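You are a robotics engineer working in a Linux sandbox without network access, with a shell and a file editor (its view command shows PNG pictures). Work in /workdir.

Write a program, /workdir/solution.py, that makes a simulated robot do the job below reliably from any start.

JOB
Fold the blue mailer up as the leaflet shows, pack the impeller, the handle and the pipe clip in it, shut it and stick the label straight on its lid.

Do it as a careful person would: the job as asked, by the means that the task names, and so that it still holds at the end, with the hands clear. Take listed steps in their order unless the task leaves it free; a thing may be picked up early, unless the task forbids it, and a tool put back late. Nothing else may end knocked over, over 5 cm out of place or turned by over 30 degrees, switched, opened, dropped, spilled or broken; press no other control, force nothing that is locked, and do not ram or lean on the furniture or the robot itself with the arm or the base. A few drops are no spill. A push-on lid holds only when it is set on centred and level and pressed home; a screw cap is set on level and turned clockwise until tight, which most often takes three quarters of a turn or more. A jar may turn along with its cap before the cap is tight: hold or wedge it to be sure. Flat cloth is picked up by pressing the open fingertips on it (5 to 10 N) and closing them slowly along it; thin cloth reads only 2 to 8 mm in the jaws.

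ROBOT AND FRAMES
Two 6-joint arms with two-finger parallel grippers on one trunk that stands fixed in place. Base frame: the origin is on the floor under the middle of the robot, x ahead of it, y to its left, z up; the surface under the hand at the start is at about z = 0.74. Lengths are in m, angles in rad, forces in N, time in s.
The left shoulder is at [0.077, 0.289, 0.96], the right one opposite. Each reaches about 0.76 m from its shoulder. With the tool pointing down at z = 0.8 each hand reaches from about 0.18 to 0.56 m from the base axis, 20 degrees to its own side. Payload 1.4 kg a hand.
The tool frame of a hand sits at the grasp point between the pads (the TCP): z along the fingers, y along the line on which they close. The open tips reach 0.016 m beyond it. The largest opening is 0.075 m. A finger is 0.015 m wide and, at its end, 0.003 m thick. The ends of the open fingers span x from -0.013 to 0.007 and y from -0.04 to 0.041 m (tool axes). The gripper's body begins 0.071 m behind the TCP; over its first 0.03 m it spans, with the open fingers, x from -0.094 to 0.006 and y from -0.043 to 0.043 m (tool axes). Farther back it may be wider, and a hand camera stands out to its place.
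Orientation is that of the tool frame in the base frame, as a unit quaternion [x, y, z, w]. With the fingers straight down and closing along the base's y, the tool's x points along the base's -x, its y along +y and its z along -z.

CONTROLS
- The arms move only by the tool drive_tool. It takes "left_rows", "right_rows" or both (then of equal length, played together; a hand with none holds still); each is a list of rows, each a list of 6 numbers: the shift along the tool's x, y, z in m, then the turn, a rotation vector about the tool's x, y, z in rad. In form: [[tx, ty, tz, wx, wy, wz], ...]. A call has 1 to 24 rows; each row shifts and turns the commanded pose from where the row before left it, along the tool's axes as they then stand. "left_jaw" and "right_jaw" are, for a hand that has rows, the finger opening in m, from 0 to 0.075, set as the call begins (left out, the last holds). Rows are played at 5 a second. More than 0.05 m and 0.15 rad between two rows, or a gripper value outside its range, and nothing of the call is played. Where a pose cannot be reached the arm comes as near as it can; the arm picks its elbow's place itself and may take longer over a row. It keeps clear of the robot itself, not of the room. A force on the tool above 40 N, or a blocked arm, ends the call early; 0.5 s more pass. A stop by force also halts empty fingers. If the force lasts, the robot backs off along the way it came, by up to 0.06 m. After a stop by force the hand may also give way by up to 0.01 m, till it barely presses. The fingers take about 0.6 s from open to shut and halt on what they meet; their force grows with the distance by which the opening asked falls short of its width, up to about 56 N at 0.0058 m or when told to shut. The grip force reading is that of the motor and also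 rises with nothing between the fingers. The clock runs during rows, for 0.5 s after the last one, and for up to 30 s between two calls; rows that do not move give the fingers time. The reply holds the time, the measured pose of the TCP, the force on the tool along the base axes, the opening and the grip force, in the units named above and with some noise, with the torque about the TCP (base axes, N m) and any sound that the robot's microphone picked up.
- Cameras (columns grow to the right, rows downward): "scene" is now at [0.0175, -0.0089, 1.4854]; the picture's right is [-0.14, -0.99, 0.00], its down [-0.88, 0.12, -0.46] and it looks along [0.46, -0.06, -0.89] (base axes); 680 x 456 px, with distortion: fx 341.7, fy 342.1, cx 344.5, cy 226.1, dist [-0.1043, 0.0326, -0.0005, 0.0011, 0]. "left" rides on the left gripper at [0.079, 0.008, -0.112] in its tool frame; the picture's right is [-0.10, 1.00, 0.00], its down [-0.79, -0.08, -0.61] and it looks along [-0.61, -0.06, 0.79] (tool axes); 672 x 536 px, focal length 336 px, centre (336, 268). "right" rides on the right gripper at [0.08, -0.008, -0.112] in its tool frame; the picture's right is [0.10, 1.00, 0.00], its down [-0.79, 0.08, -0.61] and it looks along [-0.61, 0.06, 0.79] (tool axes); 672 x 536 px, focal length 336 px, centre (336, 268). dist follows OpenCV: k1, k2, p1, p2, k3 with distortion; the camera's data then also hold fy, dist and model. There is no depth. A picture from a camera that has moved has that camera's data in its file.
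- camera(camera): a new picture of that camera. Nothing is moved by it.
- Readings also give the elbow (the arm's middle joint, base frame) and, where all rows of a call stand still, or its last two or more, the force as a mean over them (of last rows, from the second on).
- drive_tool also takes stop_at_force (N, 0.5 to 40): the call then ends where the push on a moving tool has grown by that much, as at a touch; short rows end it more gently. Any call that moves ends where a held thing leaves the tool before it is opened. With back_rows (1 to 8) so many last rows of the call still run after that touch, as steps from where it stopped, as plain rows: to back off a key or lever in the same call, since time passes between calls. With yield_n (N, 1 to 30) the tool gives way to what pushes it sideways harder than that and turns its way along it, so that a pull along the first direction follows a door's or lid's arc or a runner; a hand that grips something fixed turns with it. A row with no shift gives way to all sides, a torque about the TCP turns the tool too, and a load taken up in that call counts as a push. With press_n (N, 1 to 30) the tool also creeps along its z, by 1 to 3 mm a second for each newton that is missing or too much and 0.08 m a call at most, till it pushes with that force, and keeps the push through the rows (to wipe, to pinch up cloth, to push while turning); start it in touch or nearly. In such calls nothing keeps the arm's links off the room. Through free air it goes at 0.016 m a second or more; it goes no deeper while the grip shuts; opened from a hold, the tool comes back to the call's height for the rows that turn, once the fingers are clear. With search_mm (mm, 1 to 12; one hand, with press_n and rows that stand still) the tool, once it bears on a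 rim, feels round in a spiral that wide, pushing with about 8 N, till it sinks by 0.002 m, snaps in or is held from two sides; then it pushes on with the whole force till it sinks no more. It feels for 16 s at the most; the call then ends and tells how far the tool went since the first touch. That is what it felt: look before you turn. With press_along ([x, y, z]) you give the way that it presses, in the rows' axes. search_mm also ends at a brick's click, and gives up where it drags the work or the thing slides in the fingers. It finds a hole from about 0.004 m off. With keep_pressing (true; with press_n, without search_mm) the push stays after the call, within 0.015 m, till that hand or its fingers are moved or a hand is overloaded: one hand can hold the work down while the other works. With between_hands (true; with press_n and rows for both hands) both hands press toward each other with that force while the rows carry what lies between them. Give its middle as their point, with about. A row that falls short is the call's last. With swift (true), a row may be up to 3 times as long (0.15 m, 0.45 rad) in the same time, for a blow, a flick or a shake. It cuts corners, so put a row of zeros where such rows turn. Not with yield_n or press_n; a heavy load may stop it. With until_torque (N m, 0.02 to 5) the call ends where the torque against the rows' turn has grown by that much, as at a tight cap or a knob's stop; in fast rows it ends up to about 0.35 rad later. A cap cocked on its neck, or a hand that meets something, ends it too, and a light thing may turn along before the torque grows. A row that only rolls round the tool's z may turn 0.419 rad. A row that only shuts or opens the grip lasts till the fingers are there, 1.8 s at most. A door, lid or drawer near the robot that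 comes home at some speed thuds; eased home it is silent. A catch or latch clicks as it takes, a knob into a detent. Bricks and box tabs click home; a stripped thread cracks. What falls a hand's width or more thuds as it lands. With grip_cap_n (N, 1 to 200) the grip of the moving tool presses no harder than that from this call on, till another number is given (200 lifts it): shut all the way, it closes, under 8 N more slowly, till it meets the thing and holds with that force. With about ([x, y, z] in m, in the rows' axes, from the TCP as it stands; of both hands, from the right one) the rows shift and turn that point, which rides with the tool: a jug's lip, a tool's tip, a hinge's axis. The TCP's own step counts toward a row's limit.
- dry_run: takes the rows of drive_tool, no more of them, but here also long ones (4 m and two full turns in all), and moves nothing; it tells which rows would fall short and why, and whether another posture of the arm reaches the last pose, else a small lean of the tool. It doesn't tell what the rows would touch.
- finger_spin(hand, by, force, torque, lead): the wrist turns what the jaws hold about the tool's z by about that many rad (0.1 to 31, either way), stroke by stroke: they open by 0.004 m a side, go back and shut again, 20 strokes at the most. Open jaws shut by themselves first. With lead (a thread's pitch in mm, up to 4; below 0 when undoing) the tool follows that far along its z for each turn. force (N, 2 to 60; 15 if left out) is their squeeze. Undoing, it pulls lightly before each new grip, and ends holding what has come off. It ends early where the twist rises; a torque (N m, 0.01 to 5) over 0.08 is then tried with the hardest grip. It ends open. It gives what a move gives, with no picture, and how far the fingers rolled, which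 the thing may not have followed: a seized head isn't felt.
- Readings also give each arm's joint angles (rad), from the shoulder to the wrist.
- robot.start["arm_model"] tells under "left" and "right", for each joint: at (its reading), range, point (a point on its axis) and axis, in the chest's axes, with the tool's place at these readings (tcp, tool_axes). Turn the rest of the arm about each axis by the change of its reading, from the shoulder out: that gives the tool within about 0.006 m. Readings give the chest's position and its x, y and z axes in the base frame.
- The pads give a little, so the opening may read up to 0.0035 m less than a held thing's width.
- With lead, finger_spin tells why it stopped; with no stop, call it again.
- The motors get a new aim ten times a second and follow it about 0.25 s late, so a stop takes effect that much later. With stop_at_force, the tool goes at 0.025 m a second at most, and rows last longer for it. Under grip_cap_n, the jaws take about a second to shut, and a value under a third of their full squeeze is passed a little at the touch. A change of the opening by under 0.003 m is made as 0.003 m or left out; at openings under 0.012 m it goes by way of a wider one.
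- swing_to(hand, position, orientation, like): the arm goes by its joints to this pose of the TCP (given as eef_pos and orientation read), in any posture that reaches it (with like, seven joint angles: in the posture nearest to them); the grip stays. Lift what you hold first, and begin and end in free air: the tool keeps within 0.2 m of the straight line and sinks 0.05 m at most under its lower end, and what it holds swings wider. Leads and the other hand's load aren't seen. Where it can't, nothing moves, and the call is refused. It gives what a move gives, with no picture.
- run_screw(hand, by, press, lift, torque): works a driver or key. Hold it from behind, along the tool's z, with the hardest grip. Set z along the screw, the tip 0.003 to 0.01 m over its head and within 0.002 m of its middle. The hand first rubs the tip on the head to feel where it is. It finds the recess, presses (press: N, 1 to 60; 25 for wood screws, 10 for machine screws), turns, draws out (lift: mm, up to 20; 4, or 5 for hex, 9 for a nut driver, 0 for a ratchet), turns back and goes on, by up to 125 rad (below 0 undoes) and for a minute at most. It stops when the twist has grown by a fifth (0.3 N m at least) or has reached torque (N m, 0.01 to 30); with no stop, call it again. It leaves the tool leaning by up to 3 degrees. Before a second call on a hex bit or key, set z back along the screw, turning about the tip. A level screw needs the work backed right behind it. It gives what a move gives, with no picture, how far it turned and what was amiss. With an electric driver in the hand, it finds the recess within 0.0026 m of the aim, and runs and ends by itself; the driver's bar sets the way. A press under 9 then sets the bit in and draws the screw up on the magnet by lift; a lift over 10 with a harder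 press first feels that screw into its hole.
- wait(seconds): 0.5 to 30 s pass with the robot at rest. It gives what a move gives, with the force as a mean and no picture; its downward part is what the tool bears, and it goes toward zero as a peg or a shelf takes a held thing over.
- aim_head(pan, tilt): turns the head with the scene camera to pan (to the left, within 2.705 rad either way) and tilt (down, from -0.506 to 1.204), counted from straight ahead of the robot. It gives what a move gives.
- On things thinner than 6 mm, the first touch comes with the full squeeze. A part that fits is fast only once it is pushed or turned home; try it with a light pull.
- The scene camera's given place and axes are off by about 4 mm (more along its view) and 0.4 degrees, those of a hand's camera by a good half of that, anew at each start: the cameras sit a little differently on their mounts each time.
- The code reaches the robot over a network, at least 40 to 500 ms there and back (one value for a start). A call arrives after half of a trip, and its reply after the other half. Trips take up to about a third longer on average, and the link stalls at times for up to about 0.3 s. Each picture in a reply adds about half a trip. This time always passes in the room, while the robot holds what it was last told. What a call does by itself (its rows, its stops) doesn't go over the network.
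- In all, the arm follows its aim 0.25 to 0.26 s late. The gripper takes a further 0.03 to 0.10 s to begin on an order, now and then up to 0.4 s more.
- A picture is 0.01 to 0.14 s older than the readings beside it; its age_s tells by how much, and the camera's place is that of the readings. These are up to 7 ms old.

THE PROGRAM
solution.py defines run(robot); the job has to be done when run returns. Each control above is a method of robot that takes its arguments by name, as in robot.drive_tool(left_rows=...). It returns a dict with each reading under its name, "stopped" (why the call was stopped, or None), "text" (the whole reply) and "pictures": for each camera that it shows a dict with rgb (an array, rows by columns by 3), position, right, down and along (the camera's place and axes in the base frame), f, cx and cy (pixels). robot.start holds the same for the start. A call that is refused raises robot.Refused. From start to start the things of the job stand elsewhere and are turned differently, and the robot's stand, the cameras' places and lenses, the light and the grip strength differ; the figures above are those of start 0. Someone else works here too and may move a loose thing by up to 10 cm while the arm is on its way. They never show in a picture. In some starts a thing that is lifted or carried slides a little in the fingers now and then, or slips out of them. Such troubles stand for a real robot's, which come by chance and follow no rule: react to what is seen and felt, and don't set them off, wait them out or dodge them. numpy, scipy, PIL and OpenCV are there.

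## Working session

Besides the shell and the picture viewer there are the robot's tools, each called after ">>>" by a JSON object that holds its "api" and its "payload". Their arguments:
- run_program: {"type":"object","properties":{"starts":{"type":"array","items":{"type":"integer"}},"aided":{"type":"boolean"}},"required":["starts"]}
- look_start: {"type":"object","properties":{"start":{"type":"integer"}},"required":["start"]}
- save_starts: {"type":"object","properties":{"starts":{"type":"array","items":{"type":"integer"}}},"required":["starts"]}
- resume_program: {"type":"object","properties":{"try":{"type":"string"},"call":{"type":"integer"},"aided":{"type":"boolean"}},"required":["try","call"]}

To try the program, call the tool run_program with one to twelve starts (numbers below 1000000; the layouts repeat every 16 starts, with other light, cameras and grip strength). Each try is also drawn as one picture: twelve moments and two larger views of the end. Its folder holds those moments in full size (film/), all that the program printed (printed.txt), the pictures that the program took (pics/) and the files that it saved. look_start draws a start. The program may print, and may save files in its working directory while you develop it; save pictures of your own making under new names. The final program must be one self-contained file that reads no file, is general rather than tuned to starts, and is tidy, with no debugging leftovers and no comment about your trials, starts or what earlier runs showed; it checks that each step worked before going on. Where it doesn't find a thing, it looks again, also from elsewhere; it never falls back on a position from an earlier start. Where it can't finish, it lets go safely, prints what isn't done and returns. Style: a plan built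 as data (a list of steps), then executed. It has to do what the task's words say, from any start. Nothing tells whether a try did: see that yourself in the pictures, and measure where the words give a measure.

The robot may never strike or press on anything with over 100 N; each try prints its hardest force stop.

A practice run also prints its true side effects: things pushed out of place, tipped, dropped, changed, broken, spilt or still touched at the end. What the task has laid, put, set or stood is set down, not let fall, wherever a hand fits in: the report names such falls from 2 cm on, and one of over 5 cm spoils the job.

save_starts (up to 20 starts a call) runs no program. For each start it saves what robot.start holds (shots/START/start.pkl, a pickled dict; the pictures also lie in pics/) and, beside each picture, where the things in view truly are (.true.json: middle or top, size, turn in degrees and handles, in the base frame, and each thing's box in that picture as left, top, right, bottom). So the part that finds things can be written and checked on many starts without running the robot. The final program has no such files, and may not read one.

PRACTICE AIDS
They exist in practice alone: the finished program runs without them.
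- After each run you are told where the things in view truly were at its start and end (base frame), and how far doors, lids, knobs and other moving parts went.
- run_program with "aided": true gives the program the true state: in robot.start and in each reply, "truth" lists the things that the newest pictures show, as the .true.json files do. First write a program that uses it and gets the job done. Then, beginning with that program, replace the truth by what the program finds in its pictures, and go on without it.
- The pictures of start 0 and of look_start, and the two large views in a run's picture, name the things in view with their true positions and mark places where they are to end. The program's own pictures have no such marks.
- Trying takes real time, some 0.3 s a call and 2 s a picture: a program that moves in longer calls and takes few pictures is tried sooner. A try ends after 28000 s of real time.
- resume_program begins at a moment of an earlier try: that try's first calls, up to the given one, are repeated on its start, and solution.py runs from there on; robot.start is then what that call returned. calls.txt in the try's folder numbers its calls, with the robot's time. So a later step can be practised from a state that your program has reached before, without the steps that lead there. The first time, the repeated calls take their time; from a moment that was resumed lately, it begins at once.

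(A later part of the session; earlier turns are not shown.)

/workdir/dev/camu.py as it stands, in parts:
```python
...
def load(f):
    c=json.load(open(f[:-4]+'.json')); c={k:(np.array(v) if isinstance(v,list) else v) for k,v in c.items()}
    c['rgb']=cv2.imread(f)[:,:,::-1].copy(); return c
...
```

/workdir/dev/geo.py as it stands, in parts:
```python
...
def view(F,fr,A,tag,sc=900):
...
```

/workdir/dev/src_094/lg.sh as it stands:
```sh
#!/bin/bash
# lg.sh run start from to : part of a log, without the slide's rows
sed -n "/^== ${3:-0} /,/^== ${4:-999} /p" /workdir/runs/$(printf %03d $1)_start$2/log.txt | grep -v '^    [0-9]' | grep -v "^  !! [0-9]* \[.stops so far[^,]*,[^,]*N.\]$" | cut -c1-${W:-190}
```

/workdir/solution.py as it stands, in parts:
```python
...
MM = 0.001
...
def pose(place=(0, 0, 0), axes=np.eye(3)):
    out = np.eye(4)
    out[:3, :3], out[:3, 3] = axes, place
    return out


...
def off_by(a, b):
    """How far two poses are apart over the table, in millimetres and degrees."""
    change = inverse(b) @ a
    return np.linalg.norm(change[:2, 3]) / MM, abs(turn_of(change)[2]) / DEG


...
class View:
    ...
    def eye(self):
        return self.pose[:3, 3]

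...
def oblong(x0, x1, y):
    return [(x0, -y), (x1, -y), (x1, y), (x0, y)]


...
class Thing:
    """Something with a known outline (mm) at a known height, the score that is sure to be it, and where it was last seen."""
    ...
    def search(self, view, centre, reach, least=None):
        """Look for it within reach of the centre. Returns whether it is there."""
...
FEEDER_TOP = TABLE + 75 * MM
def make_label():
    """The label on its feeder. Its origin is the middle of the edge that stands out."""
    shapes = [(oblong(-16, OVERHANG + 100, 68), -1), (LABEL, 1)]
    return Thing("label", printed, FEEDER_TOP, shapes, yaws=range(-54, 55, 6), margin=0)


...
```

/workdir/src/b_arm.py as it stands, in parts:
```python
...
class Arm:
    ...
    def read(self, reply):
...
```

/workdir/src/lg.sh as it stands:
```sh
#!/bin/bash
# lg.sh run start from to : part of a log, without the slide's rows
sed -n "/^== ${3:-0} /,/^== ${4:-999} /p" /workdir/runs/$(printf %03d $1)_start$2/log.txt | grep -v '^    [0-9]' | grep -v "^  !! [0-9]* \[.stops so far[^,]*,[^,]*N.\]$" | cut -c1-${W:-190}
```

View /tmp/m.png

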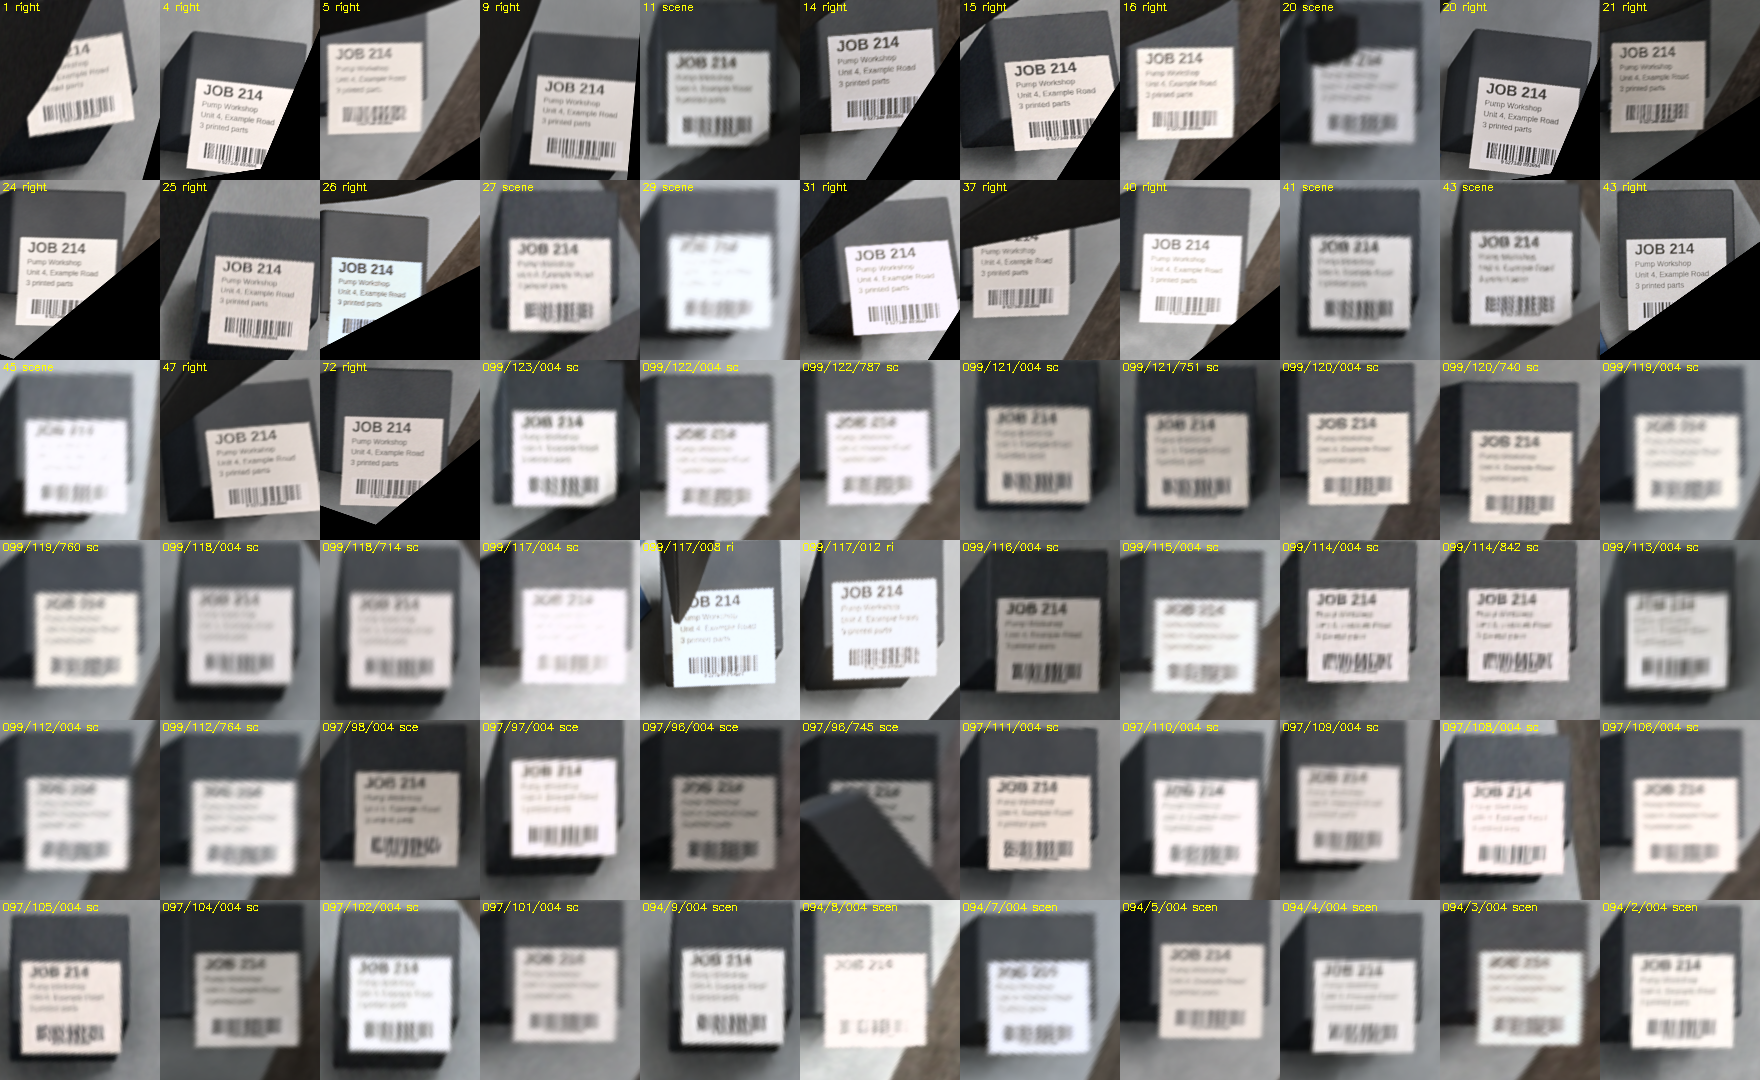

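```bash
cd /workdir; cat > /tmp/lx.py <<'E'
import sys,pickle,cv2,numpy as np
sys.path.insert(0,'/workdir'); import solution as S
from solution import MM,oblong,FEEDER_TOP
D=pickle.load(open('/tmp/ds.pkl','rb'))
def sq(view,mm): return np.ones((int(mm*MM*view.focus[0]*-view.pose[2,2]/(view.eye[2]-FEEDER_TOP))|1,)*2,np.uint8)
def e1(view):
    grey=view.rgb.min(2)
    paper=cv2.morphologyEx(grey,cv2.MORPH_CLOSE,sq(view,20))
    return np.clip((grey/(cv2.dilate(paper,sq(view,40))+1)-0.76)/0.12,-1,1)
def e2(view):
    grey=view.rgb.min(2)
    hi=cv2.dilate(grey,sq(view,30)); lo=cv2.erode(grey,sq(view,30))
    return np.clip(2*(2*grey-hi-lo)/(hi-lo+0.08*hi+4),-1,1)
def e3(view):
    grey=view.rgb.min(2)+8
    k=sq(view,8).shape[0]
    return np.clip(np.log(grey/cv2.GaussianBlur(grey,(0,0),k))/0.08,-1,1)
def box(x0,x1,y0,y1): return [(x0,y0),(x1,y0),(x1,y1),(x0,y1)]
V={
'old':S.make_label(),
'e1':S.Thing('l',e1,FEEDER_TOP,[(oblong(23,108,60),-1),(oblong(0,91,50),1),(box(6,87,-38,44),0),(oblong(30,40,45),1)],yaws=range(-54,55,6),margin=0),
'e2':S.Thing('l',e2,FEEDER_TOP,[(oblong(23,104,60),-1),(oblong(0,91,50),1),(box(6,87,-38,44),0),(oblong(29,39,45),1),(box(12,24,-30,34),-0.6)],yaws=range(-54,55,6),margin=0),
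'e3':S.Thing('l',e3,FEEDER_TOP,[(oblong(23,104,60),-1),(oblong(0,91,50),1),(box(6,87,-38,44),0),(oblong(29,39,45),1),(box(12,24,-30,34),-0.6)],yaws=range(-54,55,6),margin=0),
}
for name in sys.argv[1:]:
    L=V[name]; T=[];F=[];bad=[]
    for n,v,P,vis in D:
        if v.name!='scene' and 'shots' in n and vis<4: continue
        L.pose=None; L.search(v,(0.38,-0.38),0.23,-1)
        d=np.linalg.norm(L.pose[:2,3]-P[:2,3])*1e3; a=S.off_by(L.pose,P)[1]
        ok=d<(18 if v.name=='scene' else 45) and a<(6 if v.name=='scene' else 14)
        if ok and vis>=4: T.append(L.score)
        if not ok and 'look7' not in n: F.append(L.score); bad.append((round(float(L.score),2),n,int(vis),round(d),round(a)))
    sys.stdout.write(f"{name} true n{len(T)} {np.sort(T)[:12].round(2).tolist()} med {np.median(T):.2f}\n false {sorted(bad)[::-1][:5]}\n  missed {[b for b in bad if b[2]>=4]}\n")
E
time (python3 /tmp/lx.py old e1 & python3 /tmp/lx.py e2 e3; wait)
```

```text
e2 true n67 [0.6499999761581421, 0.6700000166893005, 0.6800000071525574, 0.699999988079071, 0.7300000190734863, 0.7300000190734863, 0.7599999904632568, 0.7599999904632568, 0.7799999713897705, 0.7799999713897705, 0.7900000214576721, 0.7900000214576721] med 0.90
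 false [(0.91, 'runs/094_start5/look004.pkl scene', 5, 18, 0), (0.87, 'runs/097_start97/look004.pkl scene', 5, 20, 0), (0.76, 'shots/22 scene', 1, 66, 92), (0.67, 'shots/21 right', 4, 96, 89), (0.65, 'shots/39 scene', 0, 257, 43)]
  missed [(0.67, 'shots/21 right', 4, 96, 89), (0.87, 'runs/097_start97/look004.pkl scene', 5, 20, 0), (0.91, 'runs/094_start5/look004.pkl scene', 5, 18, 0)]
e3 true n65 [0.6299999952316284, 0.6800000071525574, 0.6800000071525574, 0.7099999785423279, 0.7200000286102295, 0.7300000190734863, 0.7400000095367432, 0.75, 0.75, 0.7699999809265137, 0.7699999809265137, 0.7799999713897705] med 0.89
 false [(0.89, 'runs/094_start5/look004.pkl scene', 5, 18, 0), (0.88, 'runs/097_start97/look004.pkl scene', 5, 19, 0), (0.65, 'shots/72 right', 4, 228, 29), (0.65, 'shots/4 right', 4, 207, 3), (0.63, 'shots/7 scene', 0, 199, 32)]
  missed [(0.65, 'shots/4 right', 4, 207, 3), (0.58, 'shots/26 right', 4, 121, 40), (0.65, 'shots/72 right', 4, 228, 29), (0.88, 'runs/097_start97/look004.pkl scene', 5, 19, 0), (0.89, 'runs/094_start5/look004.pkl scene', 5, 18, 0)]
old true n66 [0.6899999976158142, 0.7400000095367432, 0.75, 0.8199999928474426, 0.8299999833106995, 0.8399999737739563, 0.8500000238418579, 0.8600000143051147, 0.8700000047683716, 0.8799999952316284, 0.8799999952316284, 0.8799999952316284] med 0.96
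 false [(0.94, 'runs/097_start97/look004.pkl scene', 5, 18, 2), (0.93, 'shots/21 right', 4, 97, 90), (0.79, 'shots/22 scene', 1, 66, 92), (0.74, 'shots/1 scene', 0, 276, 15), (0.73, 'shots/15 scene', 2, 370, 34)]
  missed [(0.93, 'shots/21 right', 4, 97, 90), (0.64, 'runs/099_start117/look004.pkl scene', 5, 277, 38), (0.64, 'runs/099_start117/look008.pkl right', 4, 278, 26), (0.94, 'runs/097_start97/look004.pkl scene', 5, 18, 2)]
e1 true n64 [0.7699999809265137, 0.7799999713897705, 0.8199999928474426, 0.8399999737739563, 0.8500000238418579, 0.8600000143051147, 0.8600000143051147, 0.8600000143051147, 0.8700000047683716, 0.8700000047683716, 0.8799999952316284, 0.8799999952316284] med 0.94
 false [(0.96, 'runs/094_start5/look004.pkl scene', 5, 19, 0), (0.93, 'runs/097_start97/look004.pkl scene', 5, 19, 2), (0.84, 'shots/37 right', 4, 89, 89), (0.83, 'shots/42 scene', 0, 282, 60), (0.82, 'shots/88 scene', 1, 237, 82)]
  missed [(0.79, 'shots/5 right', 5, 96, 89), (0.79, 'shots/21 right', 4, 97, 90), (0.76, 'shots/26 right', 4, 270, 29), (0.84, 'shots/37 right', 4, 89, 89), (0.93, 'runs/097_start97/look004.pkl scene', 5, 19, 2), (0.96, 'runs/094_start5/look004.pkl scene', 5, 19, 0)]
real	5m0.283s
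user	8m16.769s
sys	0m38.414s
```

```bash
cd /workdir; python3 - <<'E'
s=open('/tmp/lx.py').read()
s=s.replace("}\nfor name","""'f1':S.Thing('l',e2,FEEDER_TOP,[(oblong(23,104,60),-1),(oblong(0,91,50),1),(box(6,87,-38,44),0),(oblong(28,40,45),1),(box(8,40,-48,-36),1),(box(60,88,-48,-22),1),(box(11,25,-30,34),-0.8),(box(76,85,-12,43),-0.6)],yaws=range(-48,49,6),margin=0),
'f2':S.Thing('l',e2,FEEDER_TOP,[(oblong(23,104,60),-1),(oblong(0,91,50),0.7),(box(40,87,-22,44),0),(box(11,25,-30,34),-1),(box(76,85,-12,43),-0.6)],yaws=range(-48,49,6),margin=0),
}\nfor name""").replace("18 if v.name","24 if v.name").replace("T.append(L.score)","T.append((round(float(L.score),2),n[5:].replace('_start','/').replace('.pkl',''),int(vis)))").replace("{np.sort(T)[:12].round(2).tolist()} med {np.median(T):.2f}","{sorted(T)[:12]}")
open('/tmp/lx.py','w').write(s)
E
time (python3 /tmp/lx.py f1 & python3 /tmp/lx.py f2; wait)
```

```text
f1 true n70 [(0.59, '/21 right', 4), (0.6, '/1 right', 4), (0.64, '/26 right', 4), (0.65, '/5 right', 5), (0.65, '099/117/look012 right', 5), (0.67, '/31 right', 4), (0.68, '/37 right', 4), (0.7, '/16 right', 4), (0.7, '/4 right', 4), (0.7, '094/8/look004 scene', 5), (0.71, '/47 right', 4), (0.71, '099/117/look008 right', 4)]
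 false [(0.65, 'shots/39 scene', 0, 254, 62), (0.64, 'runs/099_start117/look010.pkl right', 3, 240, 25), (0.63, 'shots/25 scene', 2, 27, 2), (0.62, 'shots/22 scene', 1, 29, 0), (0.61, 'shots/9 scene', 0, 363, 20)]
  missed []
f2 true n70 [(0.56, '/1 right', 4), (0.58, '/21 right', 4), (0.59, '099/117/look012 right', 5), (0.61, '/26 right', 4), (0.63, '/31 right', 4), (0.63, '/5 right', 5), (0.65, '/37 right', 4), (0.65, '094/8/look004 scene', 5), (0.65, '099/117/look008 right', 4), (0.67, '/16 right', 4), (0.67, '/4 right', 4), (0.67, '/47 right', 4)]
 false [(0.68, 'shots/39 scene', 0, 255, 60), (0.62, 'shots/7 scene', 0, 196, 47), (0.62, 'runs/099_start117/look010.pkl right', 3, 239, 25), (0.6, 'shots/9 scene', 0, 365, 20), (0.6, 'shots/23 scene', 0, 262, 66)]
  missed []
real	1m51.462s
user	3m3.740s
sys	0m21.069s
```

```bash
cd /workdir; W=170 src/lg.sh 99 120 49 999 | tail -70
```

```text
== 49 shut_lid left @684 t=1380
lead 4 63 [ 0.6 -0.6 -0.1] #692 l:[ 44.2   1.6 183.5] F[ 6 -4  3] j72.2/0 box(386,32,26) e(-1,-8,-1) lid=5 tuck=61
lead 9 75 [ 1.  -1.2 -0.8] #694 l:[ 31.8   1.4 171.6] F[ 5 -3  2] j72.2/0 back=91 lid=8 tuck=73
lead 13 88 [ 2.  -1.4 -1.9] #696 l:[ 21.8   1.2 157.9] F[ 5 -3  4] j72.2/0 lid=13 tuck=85
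lead 18 100 [ 3.6 -1.5 -2.9] #698 l:[ 15.9   1.5 143.4] F[ 4 -4  4] j72.2/1 lid=18 tuck=97
close 104 [ 4.4 -1.7 -3.1] #700 l:[ 12.8   1.1 141.5] F[ 4 -4  3] j59.3/1 tuck=105
close 114 [ 6.7 -1.1 -4.4] #702 l:[ 11.5   0.9 140.4] F[ 3 -3  3] j52.4/1 tuck=110
close 125 [ 7.3 -0.3 -4.9] #704 l:[ 17.4  -1.  135.7] F[ 4 -4  3] j45.6/1 lid=15 tuck=126
roof 27 125 seen 20 130+-0.6 [ 4.9 -0.5 -6. ] #706 l:[ 14.6  -1.6 130.4] F[ 3 -3  4] j45.6/1 lid=16 tuck=130
roof 36 125 seen 25 133+-0.7 [ 1.2 -1.1 -8. ] #708 l:[  9.4  -2.  123.7] F[ 3 -4  3] j45.6/1 lid=22 tuck=132
roof 44 125 seen 33 133+-1.1 [ -2.4  -1.2 -10.3] #710 l:[  2.9  -2.6 115.8] F[ 3 -4  3] j45.2/2 box(385,32,26) e(-2,-9,-1) lid=30 tuck=134
roof 51 125 seen 42 128+-2.3 [ -5.4  -1.1 -12. ] #712 l:[ -2.8  -2.6 108.2] F[ 2 -3  4] j45.2/2 lid=38
roof 58 125 seen 57 129+-2.5 [ -5.1   0.4 -11.5] #714 l:[-13.3  -2.   93.8] F[0 0 5] j45.2/3 lid=54 tuck=130
roof 64 125 seen 66 128+-2.3 [ -4.1   2.  -10.5] #716 l:[-17.1  -1.8  85.4] F[ 0 -1  5] j45.2/2 lid=63
down [ -4.4   2.8 -10.2] #718 l:[-18.4  -1.2  87.1] F[ 1 -1  1] j45.2/3 lid=66 tuck=125
down [-5.3  2.4 -8.1] #720 l:[-26.    0.3  81.4] F[0 1 4] j61.2/1 lid=73 tuck=103
down [-6.8  1.5 -6.4] #722 l:[-33.7   0.8  76.1] F[0 2 2] j74.1/1 lid=78 tuck=99
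down [-8.5  0.6 -6.6] #724 l:[-34.4   0.8  72.2] F[2 0 3] j74.1/0 lid=83 tuck=96
down [-9.8 -0.3 -6.7] #726 l:[-35.6   1.   64.8] F[ 2 -1  6] j74.1/1 lid=91 tuck=88
down [-10.9  -1.1  -6.9] #728 l:[-35.8   0.9  64.8] F[2 1 5] j74.1/1 
  measure lid likely 89 -> 89.5+-0.9 true 91.2 #733 
shut 90 90 #733 
== 50 unpin_box right @733 t=1448
== 51 take_label @737 t=1458
back #740 
pinch 5.9 corner 1 rise 45 30 z [10.  0.  0.] x [ 0. 10. -0.] #741 
  label 1.00 [-7.  -3.8  5.4] [-0.1 -0.1 -0.4] #743 
  label 0.99 [-1.7 -0.4  0.3] [0.  0.1 0.1] #746 
peel [0.3 0.9 6.9] L[-287. -474.   91.] yaw-1 t3 z[0.814, 0.849] f[0.363, -0.502, 0.777] #753 r:[-327.3 -434.7  104.8] F[0 3 1] j0.0/54 
peel [0.9 0.6 8. ] L[-287. -477.  101.] yaw-1 t37 z[0.814, 0.867] f[0.363, -0.502, 0.777] #755 r:[-327.  -441.2  124. ] F[-1  1 -3] j0.0/54 
peel [1.9 0.2 5.8] L[-293. -488.  111.] yaw-1 t42 z[0.815, 0.887] f[0.363, -0.502, 0.777] #757 r:[-326.4 -448.3  145.3] F[-1 -4  0] j0.0/54 
peel [2.7 0.3 3.3] L[-303. -493.  141.] yaw-6 t54 z[0.842, 0.921] f[0.363, -0.502, 0.777] #759 r:[-325.7 -451.2  176. ] F[-2 -3 -1] j0.0/54 
  label 0.23 [6.1 9.8 2.9] [ 0.  -0.7  0.8] #760 
== 52 lay_label @760 t=1489
  look762 right 85/178 jump 16 agree 0.82
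  miss 0.91 [6.  5.4 0.3] 1.8 [-0.2 23.5  1.8] L[ 11. -50.  91.] yaw-5 t24 z[0.81, 0.852] f[0.363, -0.502, 0.777] #766 box(363,67,33) e(20,-36,-8) 
  miss 0.94 [-1.2  3.5  0.9] 0.4 [ 1.2 25.6  0.7] L[  5. -52.  92.] yaw-7 t26 z[0.81, 0.854] f[0.363, -0.502, 0.777] #770 
  miss 0.94 [ 0.2 -0.7  0.9] -0.4 [ 1.7 25.6 -0. ] L[  5. -56.  92.] yaw-8 t26 z[0.809, 0.854] f[0.363, -0.502, 0.777] #774 
  miss 0.88 [ 0.8 -3.2  1.5] -0.7 [ 1.6 11.2 -0.5] L[  4. -58.  85.] yaw-7 t14 z[0.809, 0.84] f[0.363, -0.502, 0.777] #777 
hold #783 l:[24.4  9.1 68.9] F[-1  1 16] j0.0/45 
out L[ -2. -56.  75.] yaw-7 t9 z[0.809, 0.821] f[0.363, -0.502, 0.777] #786 r:[-64.8  21.6 121.6] F[ 3  0 -3] j12.2/0 l:[24.4  9.2 68.5] F[-1  3 16] j0.0/46 
== 53 press_label @793 t=1550
  miss 1.00 [-1.9 -6.2  1.6] -1.8 [-1.1  0.7 -1.8] L[ -2. -56.  71.] yaw-7 t3 z[0.81, 0.813] f[0.363, -0.502, 0.777] #795 
dab #801 l:[32.  -0.3 69.7] F[ 0  0 15] j37.6/0 
dab #805 l:[ 29.2 -21.7  70.3] F[ 1  0 14] j37.6/0 
dab #809 l:[ 30.5 -41.6  71.2] F[ 0 -1 13] j37.6/0 
dab #813 l:[-1.3  2.  71.1] F[ 0  2 12] j37.6/0 
dab #817 l:[ -0.  -18.4  72.1] F[-1  0 14] j37.6/0 
dab #821 l:[ -1.4 -39.8  71.1] F[ 0  0 14] j37.6/0 box(363,67,33,t1) e(20,-38,-7) 
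dab #825 l:[-30.5   1.6  68.4] F[ 1 -1 12] j37.6/0 box(363,67,33) e(20,-38,-7) 
dab #829 l:[-31.5 -18.4  69. ] F[ 1  0 13] j37.6/0 
dab #832 l:[-30.5 -39.9  71.7] F[ 1  0 13] j37.6/0 
  miss 1.00 [ -3.  -11.7   5.2] -6.5 [-2.4  0.  -6.5] L[ -2. -57.  71.] yaw-7 t4 z[0.808, 0.814] f[0.363, -0.502, 0.777] #835 box(363,67,33) e(20,-39,-3) 
EXC 53 @837 the label doesn't lie straight on the lid ['press_label']
Trouble in pressing the label down: the label doesn't lie straight on the lid.
Trouble in pressing the label down: the mailer isn't where it should be.
Trouble in pressing the label down: the mailer isn't where it should be.
Trouble in pressing the label down: the mailer isn't where it should be.
Not done: pressing the label down.
END 53 848
```

```bash
cd /workdir/src; ls ../runs/099_start120/look[78]* | tail -14 | xargs -n1 basename | tr '\n' ' '; ./sh.py 99:120 3 0.9 740 762 766 795 835 840; sed -n 75,390p d_track.py
```

```text
look743.pkl look746.pkl look760.pkl look762.pkl look766.pkl look770.pkl look774.pkl look777.pkl look795.pkl look798.pkl look835.pkl look840.pkl look843.pkl look846.pkl         """How far along each normal the blue ends, the nearest such place within radius, or nan."""
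        steps = np.arange(-np.ceil(radius.max()) - 3, np.ceil(radius.max()) + 3.1, 0.5)
        line = pixels[:, None] + normals[:, None] * steps[None, :, None]
        blue, tint, covered = self.sample(self.blue, line), self.sample(self.tint, line), self.covered(line)
        n = len(steps)

        def at(values, k):
            return values[:, 6 + k:n - 6 + k]

        inside = (at(blue, -3) + at(blue, -5)) / 2
        good = (at(tint, -4) > 0.22) & (at(tint, -6) > 0.22) & ~at(covered, -4) & ~at(covered, 4)
        good &= np.minimum(at(tint, 2), at(tint, 4)) < 0.55 * at(tint, -5)
        good &= np.minimum(at(blue, 2), at(blue, 4)) < 0.5 * inside
        slope = [at(blue, k - 1) - at(blue, k + 1) for k in (-1, 0, 1)]
        good &= (slope[1] >= slope[0]) & (slope[1] > slope[2]) & (slope[1] > 0.17 * inside)
        found = steps[6:-6] + 0.25 * (slope[0] - slope[2]) / np.minimum(slope[0] - 2 * slope[1] + slope[2], -1e-3)
        found = np.where(good & (np.abs(steps[6:-6]) <= radius[:, None]), found, np.inf)
        best = found[np.arange(len(found)), np.abs(found).argmin(1)]
        return np.where(np.isfinite(best), best, np.nan)


PLACE = np.arange(3)
ANGLE = {name: 3 + k for k, name in enumerate(CREASES)}
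OFFSET = {hand: 3 + len(CREASES) + 6 * k + np.arange(6) for k, hand in enumerate(HANDS)}
MOUNT = {name: 15 + len(CREASES) + 6 * k + np.arange(6) for k, name in enumerate(HANDS + ("scene",))}
PLAY = np.array([6, 5, 7, 6, 4, 4]) * 1e-3


class Tracker:
    """A Kalman filter over the mailer's place and creases and the errors of arms and cameras.

    It fits the outlines of the panels to the edges of the blue in a picture."""

    def __init__(self, arms):
        self.arms = arms
        sigma = np.full(MOUNT["scene"][-1] + 1, 0.3 * DEG)
        for hand in HANDS:
            sigma[OFFSET[hand]] = 0.02, 0.025, 0.025, 0.025, 0.035, 0.04
            sigma[MOUNT[hand]] = [0.002] * 3 + [0.25 * DEG] * 3
        sigma[MOUNT["scene"]] = [0.003, 0.003, 0.005] + [0.35 * DEG] * 3
        self.x, self.cov = np.zeros(len(sigma)), np.diag(sigma ** 2)
        self.seen_at = {hand: (arms[hand].q, arms[hand].load) for hand in HANDS}
        self.holder = self.held_at = None
        self.laden, self.settled = set(), set()

    @property
    def frame(self):
        return pose((*self.x[:2], TABLE), turn((0, 0, self.x[2])))

    @property
    def creases(self):
        return self.x[3:3 + len(CREASES)]

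    @property
    def poses(self):
        return panel_poses(self.frame, self.creases)

    def posed(self, name, *degrees):
        """The pose that a panel would have with its crease, and those of its forebears, at these angles."""
        angles, crease = self.creases.copy(), name
        for value in degrees:
            angles[CREASES.index(crease)], crease = value * DEG, PANELS[crease].parent
        return panel_poses(self.frame, angles)[name]

    def distance(self, points, frame=None):
        """How far points are from the card, with the mailer as it lies or in another frame."""
        gaps = []
        for name, m in panel_poses(self.frame if frame is None else frame, self.creases).items():
            local = carry(inverse(m), points)
            beside = np.maximum((local @ PANELS[name].normals.T - PANELS[name].reach).max(1), 0)
            gaps.append(np.hypot(beside, local[:, 2]))
        return np.min(gaps, 0) - CARD / 2

    def angle(self, name):
        return self.x[ANGLE[name]] / DEG

    def doubt(self, name):
        return np.sqrt(self.cov[ANGLE[name], ANGLE[name]]) / DEG

    def loosen(self, index, sigma):
        self.cov[index, index] += np.square(sigma)

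    def expect(self, name, degrees, within):
        k = ANGLE[name]
        self.cov[k, :] = self.cov[:, k] = 0
        self.x[k], self.cov[k, k] = degrees * DEG, (within * DEG) ** 2

    def settle(self, name, degrees, within):
        """Note that a crease has its last shape."""
        self.expect(name, degrees, within)
        self.settled.add(name)

    def shaken(self, mm, degrees):
        self.loosen(PLACE, (mm * MM, mm * MM, degrees * DEG))

    def ride(self, hand):
        """From now on the mailer moves with this hand, or with none."""
        self.holder, self.held_at = hand, hand and self.arms[hand].q

    def follow_holder(self):
        if self.holder:
            arm = self.arms[self.holder]
            before, now = (arm.chain(q + arm.offset)[0] for q in (self.held_at, arm.q))
            spin = turn_of(now[:3, :3] @ before[:3, :3].T)[2]
            self.x[:2] = (now[:3, 3] + turn((0, 0, spin)) @ (self.frame - before)[:3, 3])[:2]
            self.x[2] += spin
            self.held_at = arm.q

    def place_camera(self, view):
        """Put the view where the camera truly is; returns the axes and points of the arm's joints."""
        mount = self.x[MOUNT[view.name]]
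        view.pose = view.told @ pose(mount[:3], turn(mount[3:]))
        for hand, arm in self.arms.items():
            arm.offset = self.x[OFFSET[hand]]
        if view.name in HANDS:
            arm = self.arms[view.name]
            true, points, axes = arm.chain(arm.q + arm.offset)
            view.pose = true @ inverse(arm.chain(arm.q)[0]) @ view.pose
            return axes, points

    def prepare(self, view, *hulls):
        if view.name in HANDS:
            arm, (q, load) = self.arms[view.name], self.seen_at[view.name]
            self.loosen(OFFSET[view.name], PLAY * min(1.3, 0.15 + np.linalg.norm(arm.q - q) / 0.5))
            self.loosen(OFFSET[view.name], np.minimum(0.012, 0.25 * np.abs(arm.load - load)))
            self.seen_at[view.name] = arm.q, arm.load
        self.place_camera(view)
        plinth = np.array(list(product((0, PLINTH[0] + 0.008), np.linspace(-0.46, 0.46, 9), PLINTH[1:])))
        hulls = [*hulls] if view.name in HANDS else [*hulls, plinth]
        for hand, arm in self.arms.items():
            parts, camera = arm.hulls()
            hulls += parts[:3] if hand == view.name else parts + [camera]
        view.hide(hulls)
        view.weigh()

    def outline(self, view, wanted=slice(None)):
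        """The rim points that should show as edges: index, place, pixel, normal, pixels per metre."""
        poses = self.poses
        index = np.arange(len(RIM))[wanted]
        m = np.array(list(poses.values()))[RIM_PANEL[index]]
        points = np.einsum("nij,nj->ni", m[:, :3, :3], RIM[index]) + m[:, :3, 3]
        out, face = np.einsum("nij,nj->ni", m[:, :3, :3], RIM_OUT[index]), m[:, :3, 2]
        sight = view.eye - points
        far = np.linalg.norm(sight, axis=1)
        sight /= far[:, None]
        facing = (face * sight).sum(1)
        points = points + face * np.sign(facing)[:, None] * CARD / 2
        across = np.cross(np.cross(out, face), sight)
        across *= (np.sign((across * out).sum(1)) / (np.linalg.norm(across, axis=1) + 1e-9))[:, None]
        pixels = view.project(points)
        along = view.project(points + np.cross(out, face) * MM) - pixels
        normals = along[:, ::-1] * (1, -1) / (np.linalg.norm(along, axis=1)[:, None] + 1e-9)
        scale = ((view.project(points + across * MM) - pixels) * normals).sum(1) / MM
        normals *= np.sign(scale)[:, None]
        scale = np.abs(scale)
        gap = across * (3 / (scale + 1e-9))[:, None]
        ok = (view.depth(points) > 0.03) & (np.abs(facing) > 0.12) & ~view.covered(pixels)
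        ok &= np.abs(first_hit(poses, view.eye, points - gap) - 1) * far < 0.001 + 5 / (scale * np.abs(facing) + 1e-9)
        behind = first_hit(poses, view.eye, points + gap)
        ok &= np.isinf(behind) | (RIM_CUT[index] & ((out * sight).sum(1) * CARD * scale > 1.2) & (behind > 1))
        return index[ok], points[ok], pixels[ok], normals[ok], (across * scale[:, None])[ok]

    def slopes(self, view, index, points, gain):
        """How each edge moves in the picture with each unknown."""
        moment = np.cross(points, gain)

        def turning(axes, pivots):
            return moment @ axes.T + gain @ np.cross(pivots, axes).T

        poses, jac = self.poses, np.zeros((len(index), len(self.x)))
        jac[:, :2] = gain[:, :2]
        jac[:, 2:3] = turning(np.array([[0, 0, 1.0]]), self.frame[:3, 3])
        axes = np.array([poses[n][:3, :3] @ PANELS[n].axis for n in CREASES])
        pivots = np.array([carry(poses[n], PANELS[n].point) for n in CREASES])
        jac[:, 3:3 + len(CREASES)] = turning(axes, pivots) * RIM_MOVED[index]
        if view.name in HANDS:
            jac[:, OFFSET[view.name]] = -turning(*self.place_camera(view))
        jac[:, MOUNT[view.name]] = -np.c_[gain @ view.pose[:3, :3], turning(view.pose[:3, :3].T, view.eye)]
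        return jac

    def fit(self, view, wanted=slice(None), rounds=9):
        """Update from one picture. Returns, for the rim points in view, their index and whether they match."""
        start, prior = self.x.copy(), np.linalg.inv(self.cov)
        information = prior
        for k in range(rounds):
            self.place_camera(view)
            index, points, pixels, normals, gain = self.outline(view, wanted)
            if len(index) < 8:
                return index, np.zeros(len(index), bool)
            jac, scale = self.slopes(view, index, points, gain), np.linalg.norm(gain, axis=1)
            noise = np.hypot(0.5, scale * np.where(RIM_CUT[index], 0.5, 1.2) * MM)
            spread = np.sqrt(((jac @ self.cov) * jac).sum(1)) * 0.6 ** k
            miss = view.blue_ends(pixels, normals, np.clip(3 * spread, 1.5 + 2 * noise, 45))
            ok = np.isfinite(miss)
            step, loose = np.zeros(len(start)), np.hypot(noise, 0.6 * spread)[ok]
            for _ in range(4):
                weight = 0.25 / noise[ok] ** 2 / (1 + ((miss[ok] - jac[ok] @ step) / loose) ** 2) ** 2
                weight *= (noise[ok] / loose) ** 1
                information = prior + jac[ok].T @ (weight[:, None] * jac[ok])
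                step = np.linalg.solve(information, jac[ok].T @ (weight * miss[ok]) + prior @ (start - self.x))
            self.x = self.x + step
        self.cov = np.linalg.inv(information)
        self.place_camera(view)
        return index, np.abs(np.nan_to_num(miss, nan=99)) < 0.7 + 1.5 * noise

    def overlap(self, view, k=None, steps=(0,)):
        """How well the panels cover the blue and nothing else, with unknown k changed by each of the steps."""
        poses, still = self.poses, np.zeros(view.evidence.shape, np.uint8)
        corners = {name: carry(m, PANELS[name].corners) for name, m in poses.items()}
        crease = CREASES[k - 3] if k is not None and k > 2 else None
        moving = [name for name in PANELS if crease is None or hangs_on(name, crease)]
        for name in PANELS.keys() - moving:
            view.paint(still, corners[name])
        scores = []
        for step in steps:
            if crease:
                panel = PANELS[crease]
                change = pivot(carry(poses[crease], panel.point), poses[crease][:3, :3] @ panel.axis * step)
            else:
                change = pivot(self.frame[:3, 3], (0, 0, step)) if k == 2 else pose(np.eye(3)[k or 0] * step)
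            mask = still.copy()
            for name in moving:
                view.paint(mask, carry(change, corners[name]))
            scores.append(cv2.sumElems(view.evidence * mask)[0])
        return np.array(scores)

    def agreement(self, view):
        """The share of blue where the mailer should show bare, or 1 if little of it is in view."""
        masks = np.zeros((2, *view.evidence.shape), np.uint8)
        for name, m in self.poses.items():
            view.paint(masks[int(name in self.laden)], carry(m, PANELS[name].corners))
        seen = view.evidence[masks[0] > masks[1]]
        return (np.maximum(seen, 0).sum() + 100) / (np.abs(seen).sum() + 100)

    def relocate(self, view, xs, ys, yaws):
        """Search the mailer, folded as it is, from a grid of places. Returns how well it fits there."""
        def score(place):
            self.x[PLACE] = place
            return self.overlap(view)[0]

        def climb(place):
            for size in (1, 0.5, 0.25, 0.12):
                steps = size * np.vstack([np.zeros(3), np.diag([0.03, 0.03, 0.25]), -np.diag([0.03, 0.03, 0.25])])
                for _ in range(6):
                    k = np.argmax([score(place + step) for step in steps])
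                    place = place + steps[k]
                    if k == 0:
                        break
            return place

        starts = sorted(product(xs, ys, np.multiply(yaws, DEG)), key=score)[-8:]
        self.x[PLACE] = max((climb(np.array(place)) for place in starts), key=score)
        self.x[2] = (self.x[2] + np.pi) % (2 * np.pi) - np.pi
        self.cov[PLACE, :] = self.cov[:, PLACE] = 0
        self.shaken(8, 3)
        self.update(view)
        return self.agreement(view)

    def surprise(self, view):
        """The one change of the place or of a crease that explains the blue best: gain, unknown, new value."""
        options = []
        for k in (*PLACE, *(ANGLE[name] for name in CREASES if name not in self.settled)):
            if k < 2:
                steps = np.array([-25, -16, -10, -5, 5, 10, 16, 25]) * MM
            elif k == 2:
                steps = np.array([-9, -5, -2.5, 2.5, 5, 9]) * DEG
            else:
                steps = np.array([-100, -80, -60, -45, -33, -24, -16, -10, -5, 5, 10, 16, 24, 33, 45, 60, 80]) * DEG
                steps = steps[np.abs(self.x[k] + steps - 66 * DEG) < 80 * DEG]
            scores = self.overlap(view, k, np.r_[0, steps])
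            gains = scores[1:] - scores[0] - 8 * np.log1p(steps ** 2 / self.cov[k, k]) - 10 * np.abs(steps)
            options.append((gains.max(), k, self.x[k] + steps[gains.argmax()]))
        return max(options)

    def update(self, view):
        """Update from one picture, giving up beliefs that it plainly contradicts. Returns as fit does."""
        start, cov = self.x.copy(), self.cov.copy()
        result = self.fit(view)
        for _ in range(4):
            gain, k, value = self.surprise(view)
            if gain < 0:
                break
            kept, score = (self.x, self.cov), self.overlap(view)[0] + result[1].sum()
            start[k], cov[k, :], cov[:, k] = value, 0, 0
            cov[k, k] = (4 * MM if k < 2 else 2 * DEG if k == 2 else 5 * DEG) ** 2
            self.x, self.cov = start.copy(), cov.copy()
            other = self.fit(view)
            if self.overlap(view)[0] + other[1].sum() < score + 20:
                self.x, self.cov = kept
                self.place_camera(view)
                break
            result = other
        return result

    def find(self, view, name, low, high):
        """Search a crease's angle between two bounds; returns how many points of its outline show."""
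        moved = RIM_MOVED[:, CREASES.index(name)]
        before, scores = self.angle(name), {}
        self.fit(view, ~moved, 6)
        for degrees in np.arange(low, high + 1, 1.5):
            self.x[ANGLE[name]] = degrees * DEG
            index, _, pixels, normals, gain = self.outline(view, moved)
            if len(index):
                radius = 1.5 + 2.5 * MM * np.linalg.norm(gain, axis=1)
                near = np.nan_to_num(1 - (view.blue_ends(pixels, normals, radius) / radius) ** 2)
                scores[degrees] = (near - 0.25).sum()
        if not scores or max(scores.values()) < 3:
            self.expect(name, before, (high - low) / 4)
            return 0
        self.expect(name, max(scores, key=scores.get), 3)
        index, match = self.fit(view)
        return int(match[moved[index]].sum())
```

View /tmp/m.png

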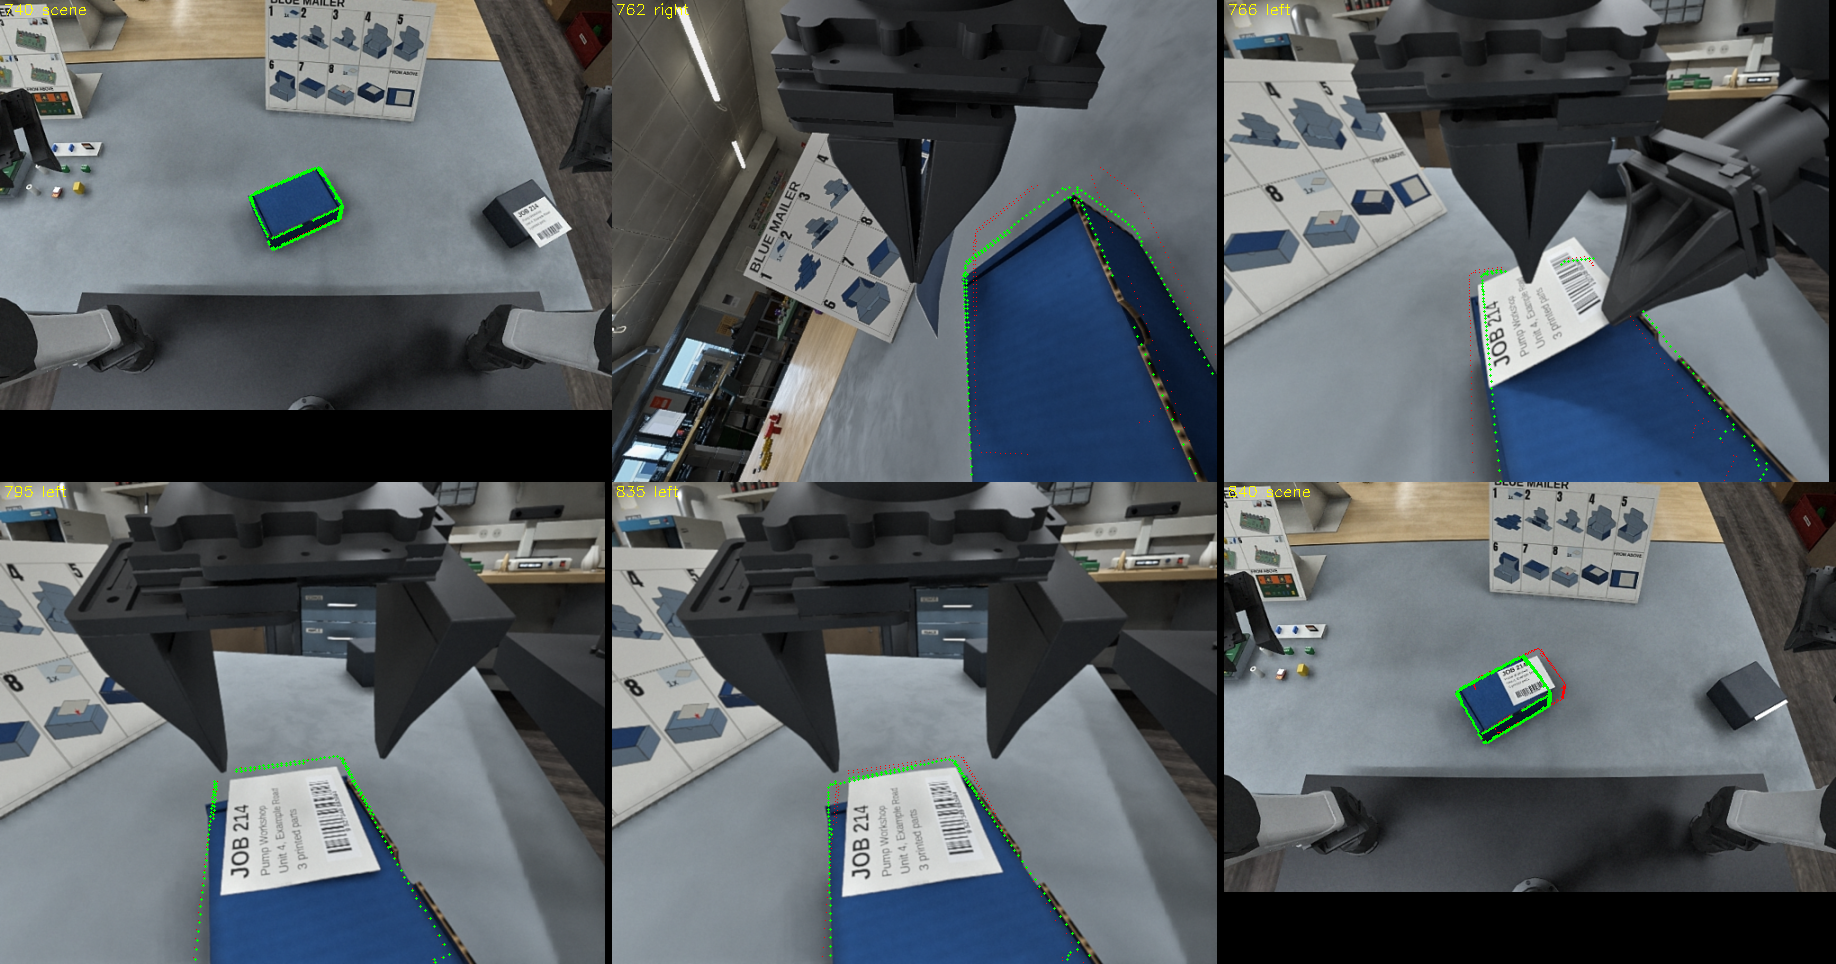

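```bash
cd /workdir/runs; for d in 097_* 099_*; do awk -v d=$d '/^== /{st=$2" "$3} /^  look[0-9]/{print d, st, $0}' $d/log.txt; done | awk '{split($6,a,"/"); printf "%s %s %s %s %s m%.2f/%d j%s a%s\n",$1,$2,$3,$4,$5,a[1]/(a[2]+0.01),a[2],$8,$10}' > /tmp/looks.txt; wc -l /tmp/looks.txt; awk '{print $2,$3,$5}' /tmp/looks.txt | sort | uniq -c | sort -k2n; grep -E " (3[5-9]|4[0-9]|5[0-9]) " /tmp/looks.txt | sort -k2n | head -90
```

```text
107 /tmp/looks.txt
      9 5 lay_out right
     14 5 lay_out left
      1 6 prise_wing left
      1 13 hold_front right
      1 13 hold_front scene
      2 15 fold_ear left
      1 23 make_way scene
      3 24 fold_ear right
      4 25 fold_ear right
      2 26 curl_wall right
      2 34 step_back scene
      7 36 pack left
      1 37 pack left
     13 40 fold_tuck right
      2 41 fold_wing right
      3 43 grip_wall right
      1 46 carry_box scene
      5 48 pin_box right
      1 49 shut_lid scene
     11 49 shut_lid left
     17 49 shut_lid right
      1 50 take_label left
      1 50 take_label right
      2 52 lay_label right
      2 52 press_label left
097_start106 36 pack look654 left m0.51/61 j3 a0.98
097_start97 36 pack look504 left m0.53/68 j3 a0.97
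097_start98 36 pack look522 left m0.58/50 j2 a0.97
099_start115 36 pack look528 left m0.59/54 j2 a0.97
099_start116 36 pack look565 left m0.58/50 j1 a0.97
099_start123 36 pack look530 left m0.00/109 j25 a0.30
099_start123 36 pack look581 left m0.56/61 j3 a0.97
097_start97 37 pack look558 left m0.80/226 j2 a0.85
097_start105 40 fold_tuck look531 right m0.73/64 j13 a0.84
097_start106 40 fold_tuck look705 right m0.62/72 j6 a0.82
097_start108 40 fold_tuck look584 right m0.51/85 j7 a0.81
097_start109 40 fold_tuck look590 right m0.53/86 j5 a0.84
097_start110 40 fold_tuck look676 right m0.56/82 j3 a0.82
097_start111 40 fold_tuck look773 right m0.63/59 j19 a0.82
097_start96 40 fold_tuck look577 right m0.59/78 j5 a0.87
097_start97 40 fold_tuck look582 right m0.52/87 j8 a0.79
099_start114 40 fold_tuck look641 right m0.66/64 j6 a0.81
099_start115 40 fold_tuck look574 right m0.58/79 j4 a0.84
099_start118 40 fold_tuck look576 right m0.57/77 j4 a0.84
099_start120 40 fold_tuck look584 right m0.56/79 j5 a0.85
099_start123 40 fold_tuck look631 right m0.54/84 j2 a0.80
097_start102 41 fold_wing look606 right m0.53/167 j6 a0.98
097_start96 41 fold_wing look592 right m0.54/166 j2 a0.98
097_start109 43 grip_wall look634 right m0.60/119 j3 a0.97
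097_start96 43 grip_wall look635 right m0.58/198 j13 a0.96
097_start96 43 grip_wall look641 right m0.40/126 j2 a0.97
097_start102 46 carry_box look678 scene m0.55/200 j4 a0.84
099_start118 48 pin_box look650 right m0.83/213 j14 a0.98
099_start119 48 pin_box look693 right m0.77/219 j12 a0.97
099_start120 48 pin_box look676 right m0.83/216 j14 a0.98
099_start121 48 pin_box look687 right m0.59/206 j14 a0.98
099_start121 48 pin_box look695 right m0.58/223 j5 a0.97
097_start102 49 shut_lid look685 left m0.74/110 j12 a0.95
097_start104 49 shut_lid look738 right m0.59/133 j33 a0.95
097_start104 49 shut_lid look758 right m0.64/143 j31 a0.95
097_start104 49 shut_lid look779 right m0.65/156 j31 a0.95
097_start105 49 shut_lid look605 left m0.94/78 j16 a0.98
097_start105 49 shut_lid look653 left m0.82/272 j19 a0.93
097_start105 49 shut_lid look665 right m0.58/159 j28 a0.96
097_start105 49 shut_lid look683 right m0.43/124 j13 a0.87
097_start105 49 shut_lid look697 right m0.48/115 j20 a0.97
097_start105 49 shut_lid look698 scene m0.75/430 j20 a0.93
097_start106 49 shut_lid look801 left m0.96/107 j16 a0.97
097_start106 49 shut_lid look851 left m0.59/221 j20 a0.94
097_start106 49 shut_lid look863 right m0.70/116 j32 a0.94
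097_start106 49 shut_lid look882 right m0.59/143 j28 a0.95
097_start106 49 shut_lid look903 right m0.52/149 j27 a0.92
097_start108 49 shut_lid look711 left m0.92/80 j14 a0.98
097_start109 49 shut_lid look665 left m0.98/101 j12 a0.98
097_start110 49 shut_lid look801 left m0.82/224 j21 a0.94
097_start110 49 shut_lid look805 right m0.82/171 j14 a0.94
097_start110 49 shut_lid look813 right m0.55/132 j27 a0.93
097_start110 49 shut_lid look833 right m0.53/155 j25 a0.95
097_start110 49 shut_lid look857 right m0.61/148 j31 a0.97
097_start111 49 shut_lid look867 left m0.99/105 j12 a0.97
097_start97 49 shut_lid look658 left m0.96/81 j15 a0.98
097_start97 49 shut_lid look715 right m0.55/152 j26 a0.95
097_start97 49 shut_lid look736 right m0.58/165 j23 a0.95
097_start97 49 shut_lid look742 right m0.68/63 j32 a1.00
097_start97 49 shut_lid look777 right m0.37/155 j24 a0.98
097_start98 49 shut_lid look681 left m0.94/71 j15 a0.99
097_start105 50 take_label look754 right m0.67/238 j21 a0.97
097_start109 50 take_label look714 left m0.92/197 j18 a0.96
097_start97 52 press_label look1020 left m0.59/219 j2 a0.91
097_start97 52 press_label look957 left m0.63/225 j14 a0.86
099_start120 52 lay_label look762 right m0.48/178 j16 a0.82
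099_start122 52 lay_label look809 right m0.91/117 j12 a0.97
```

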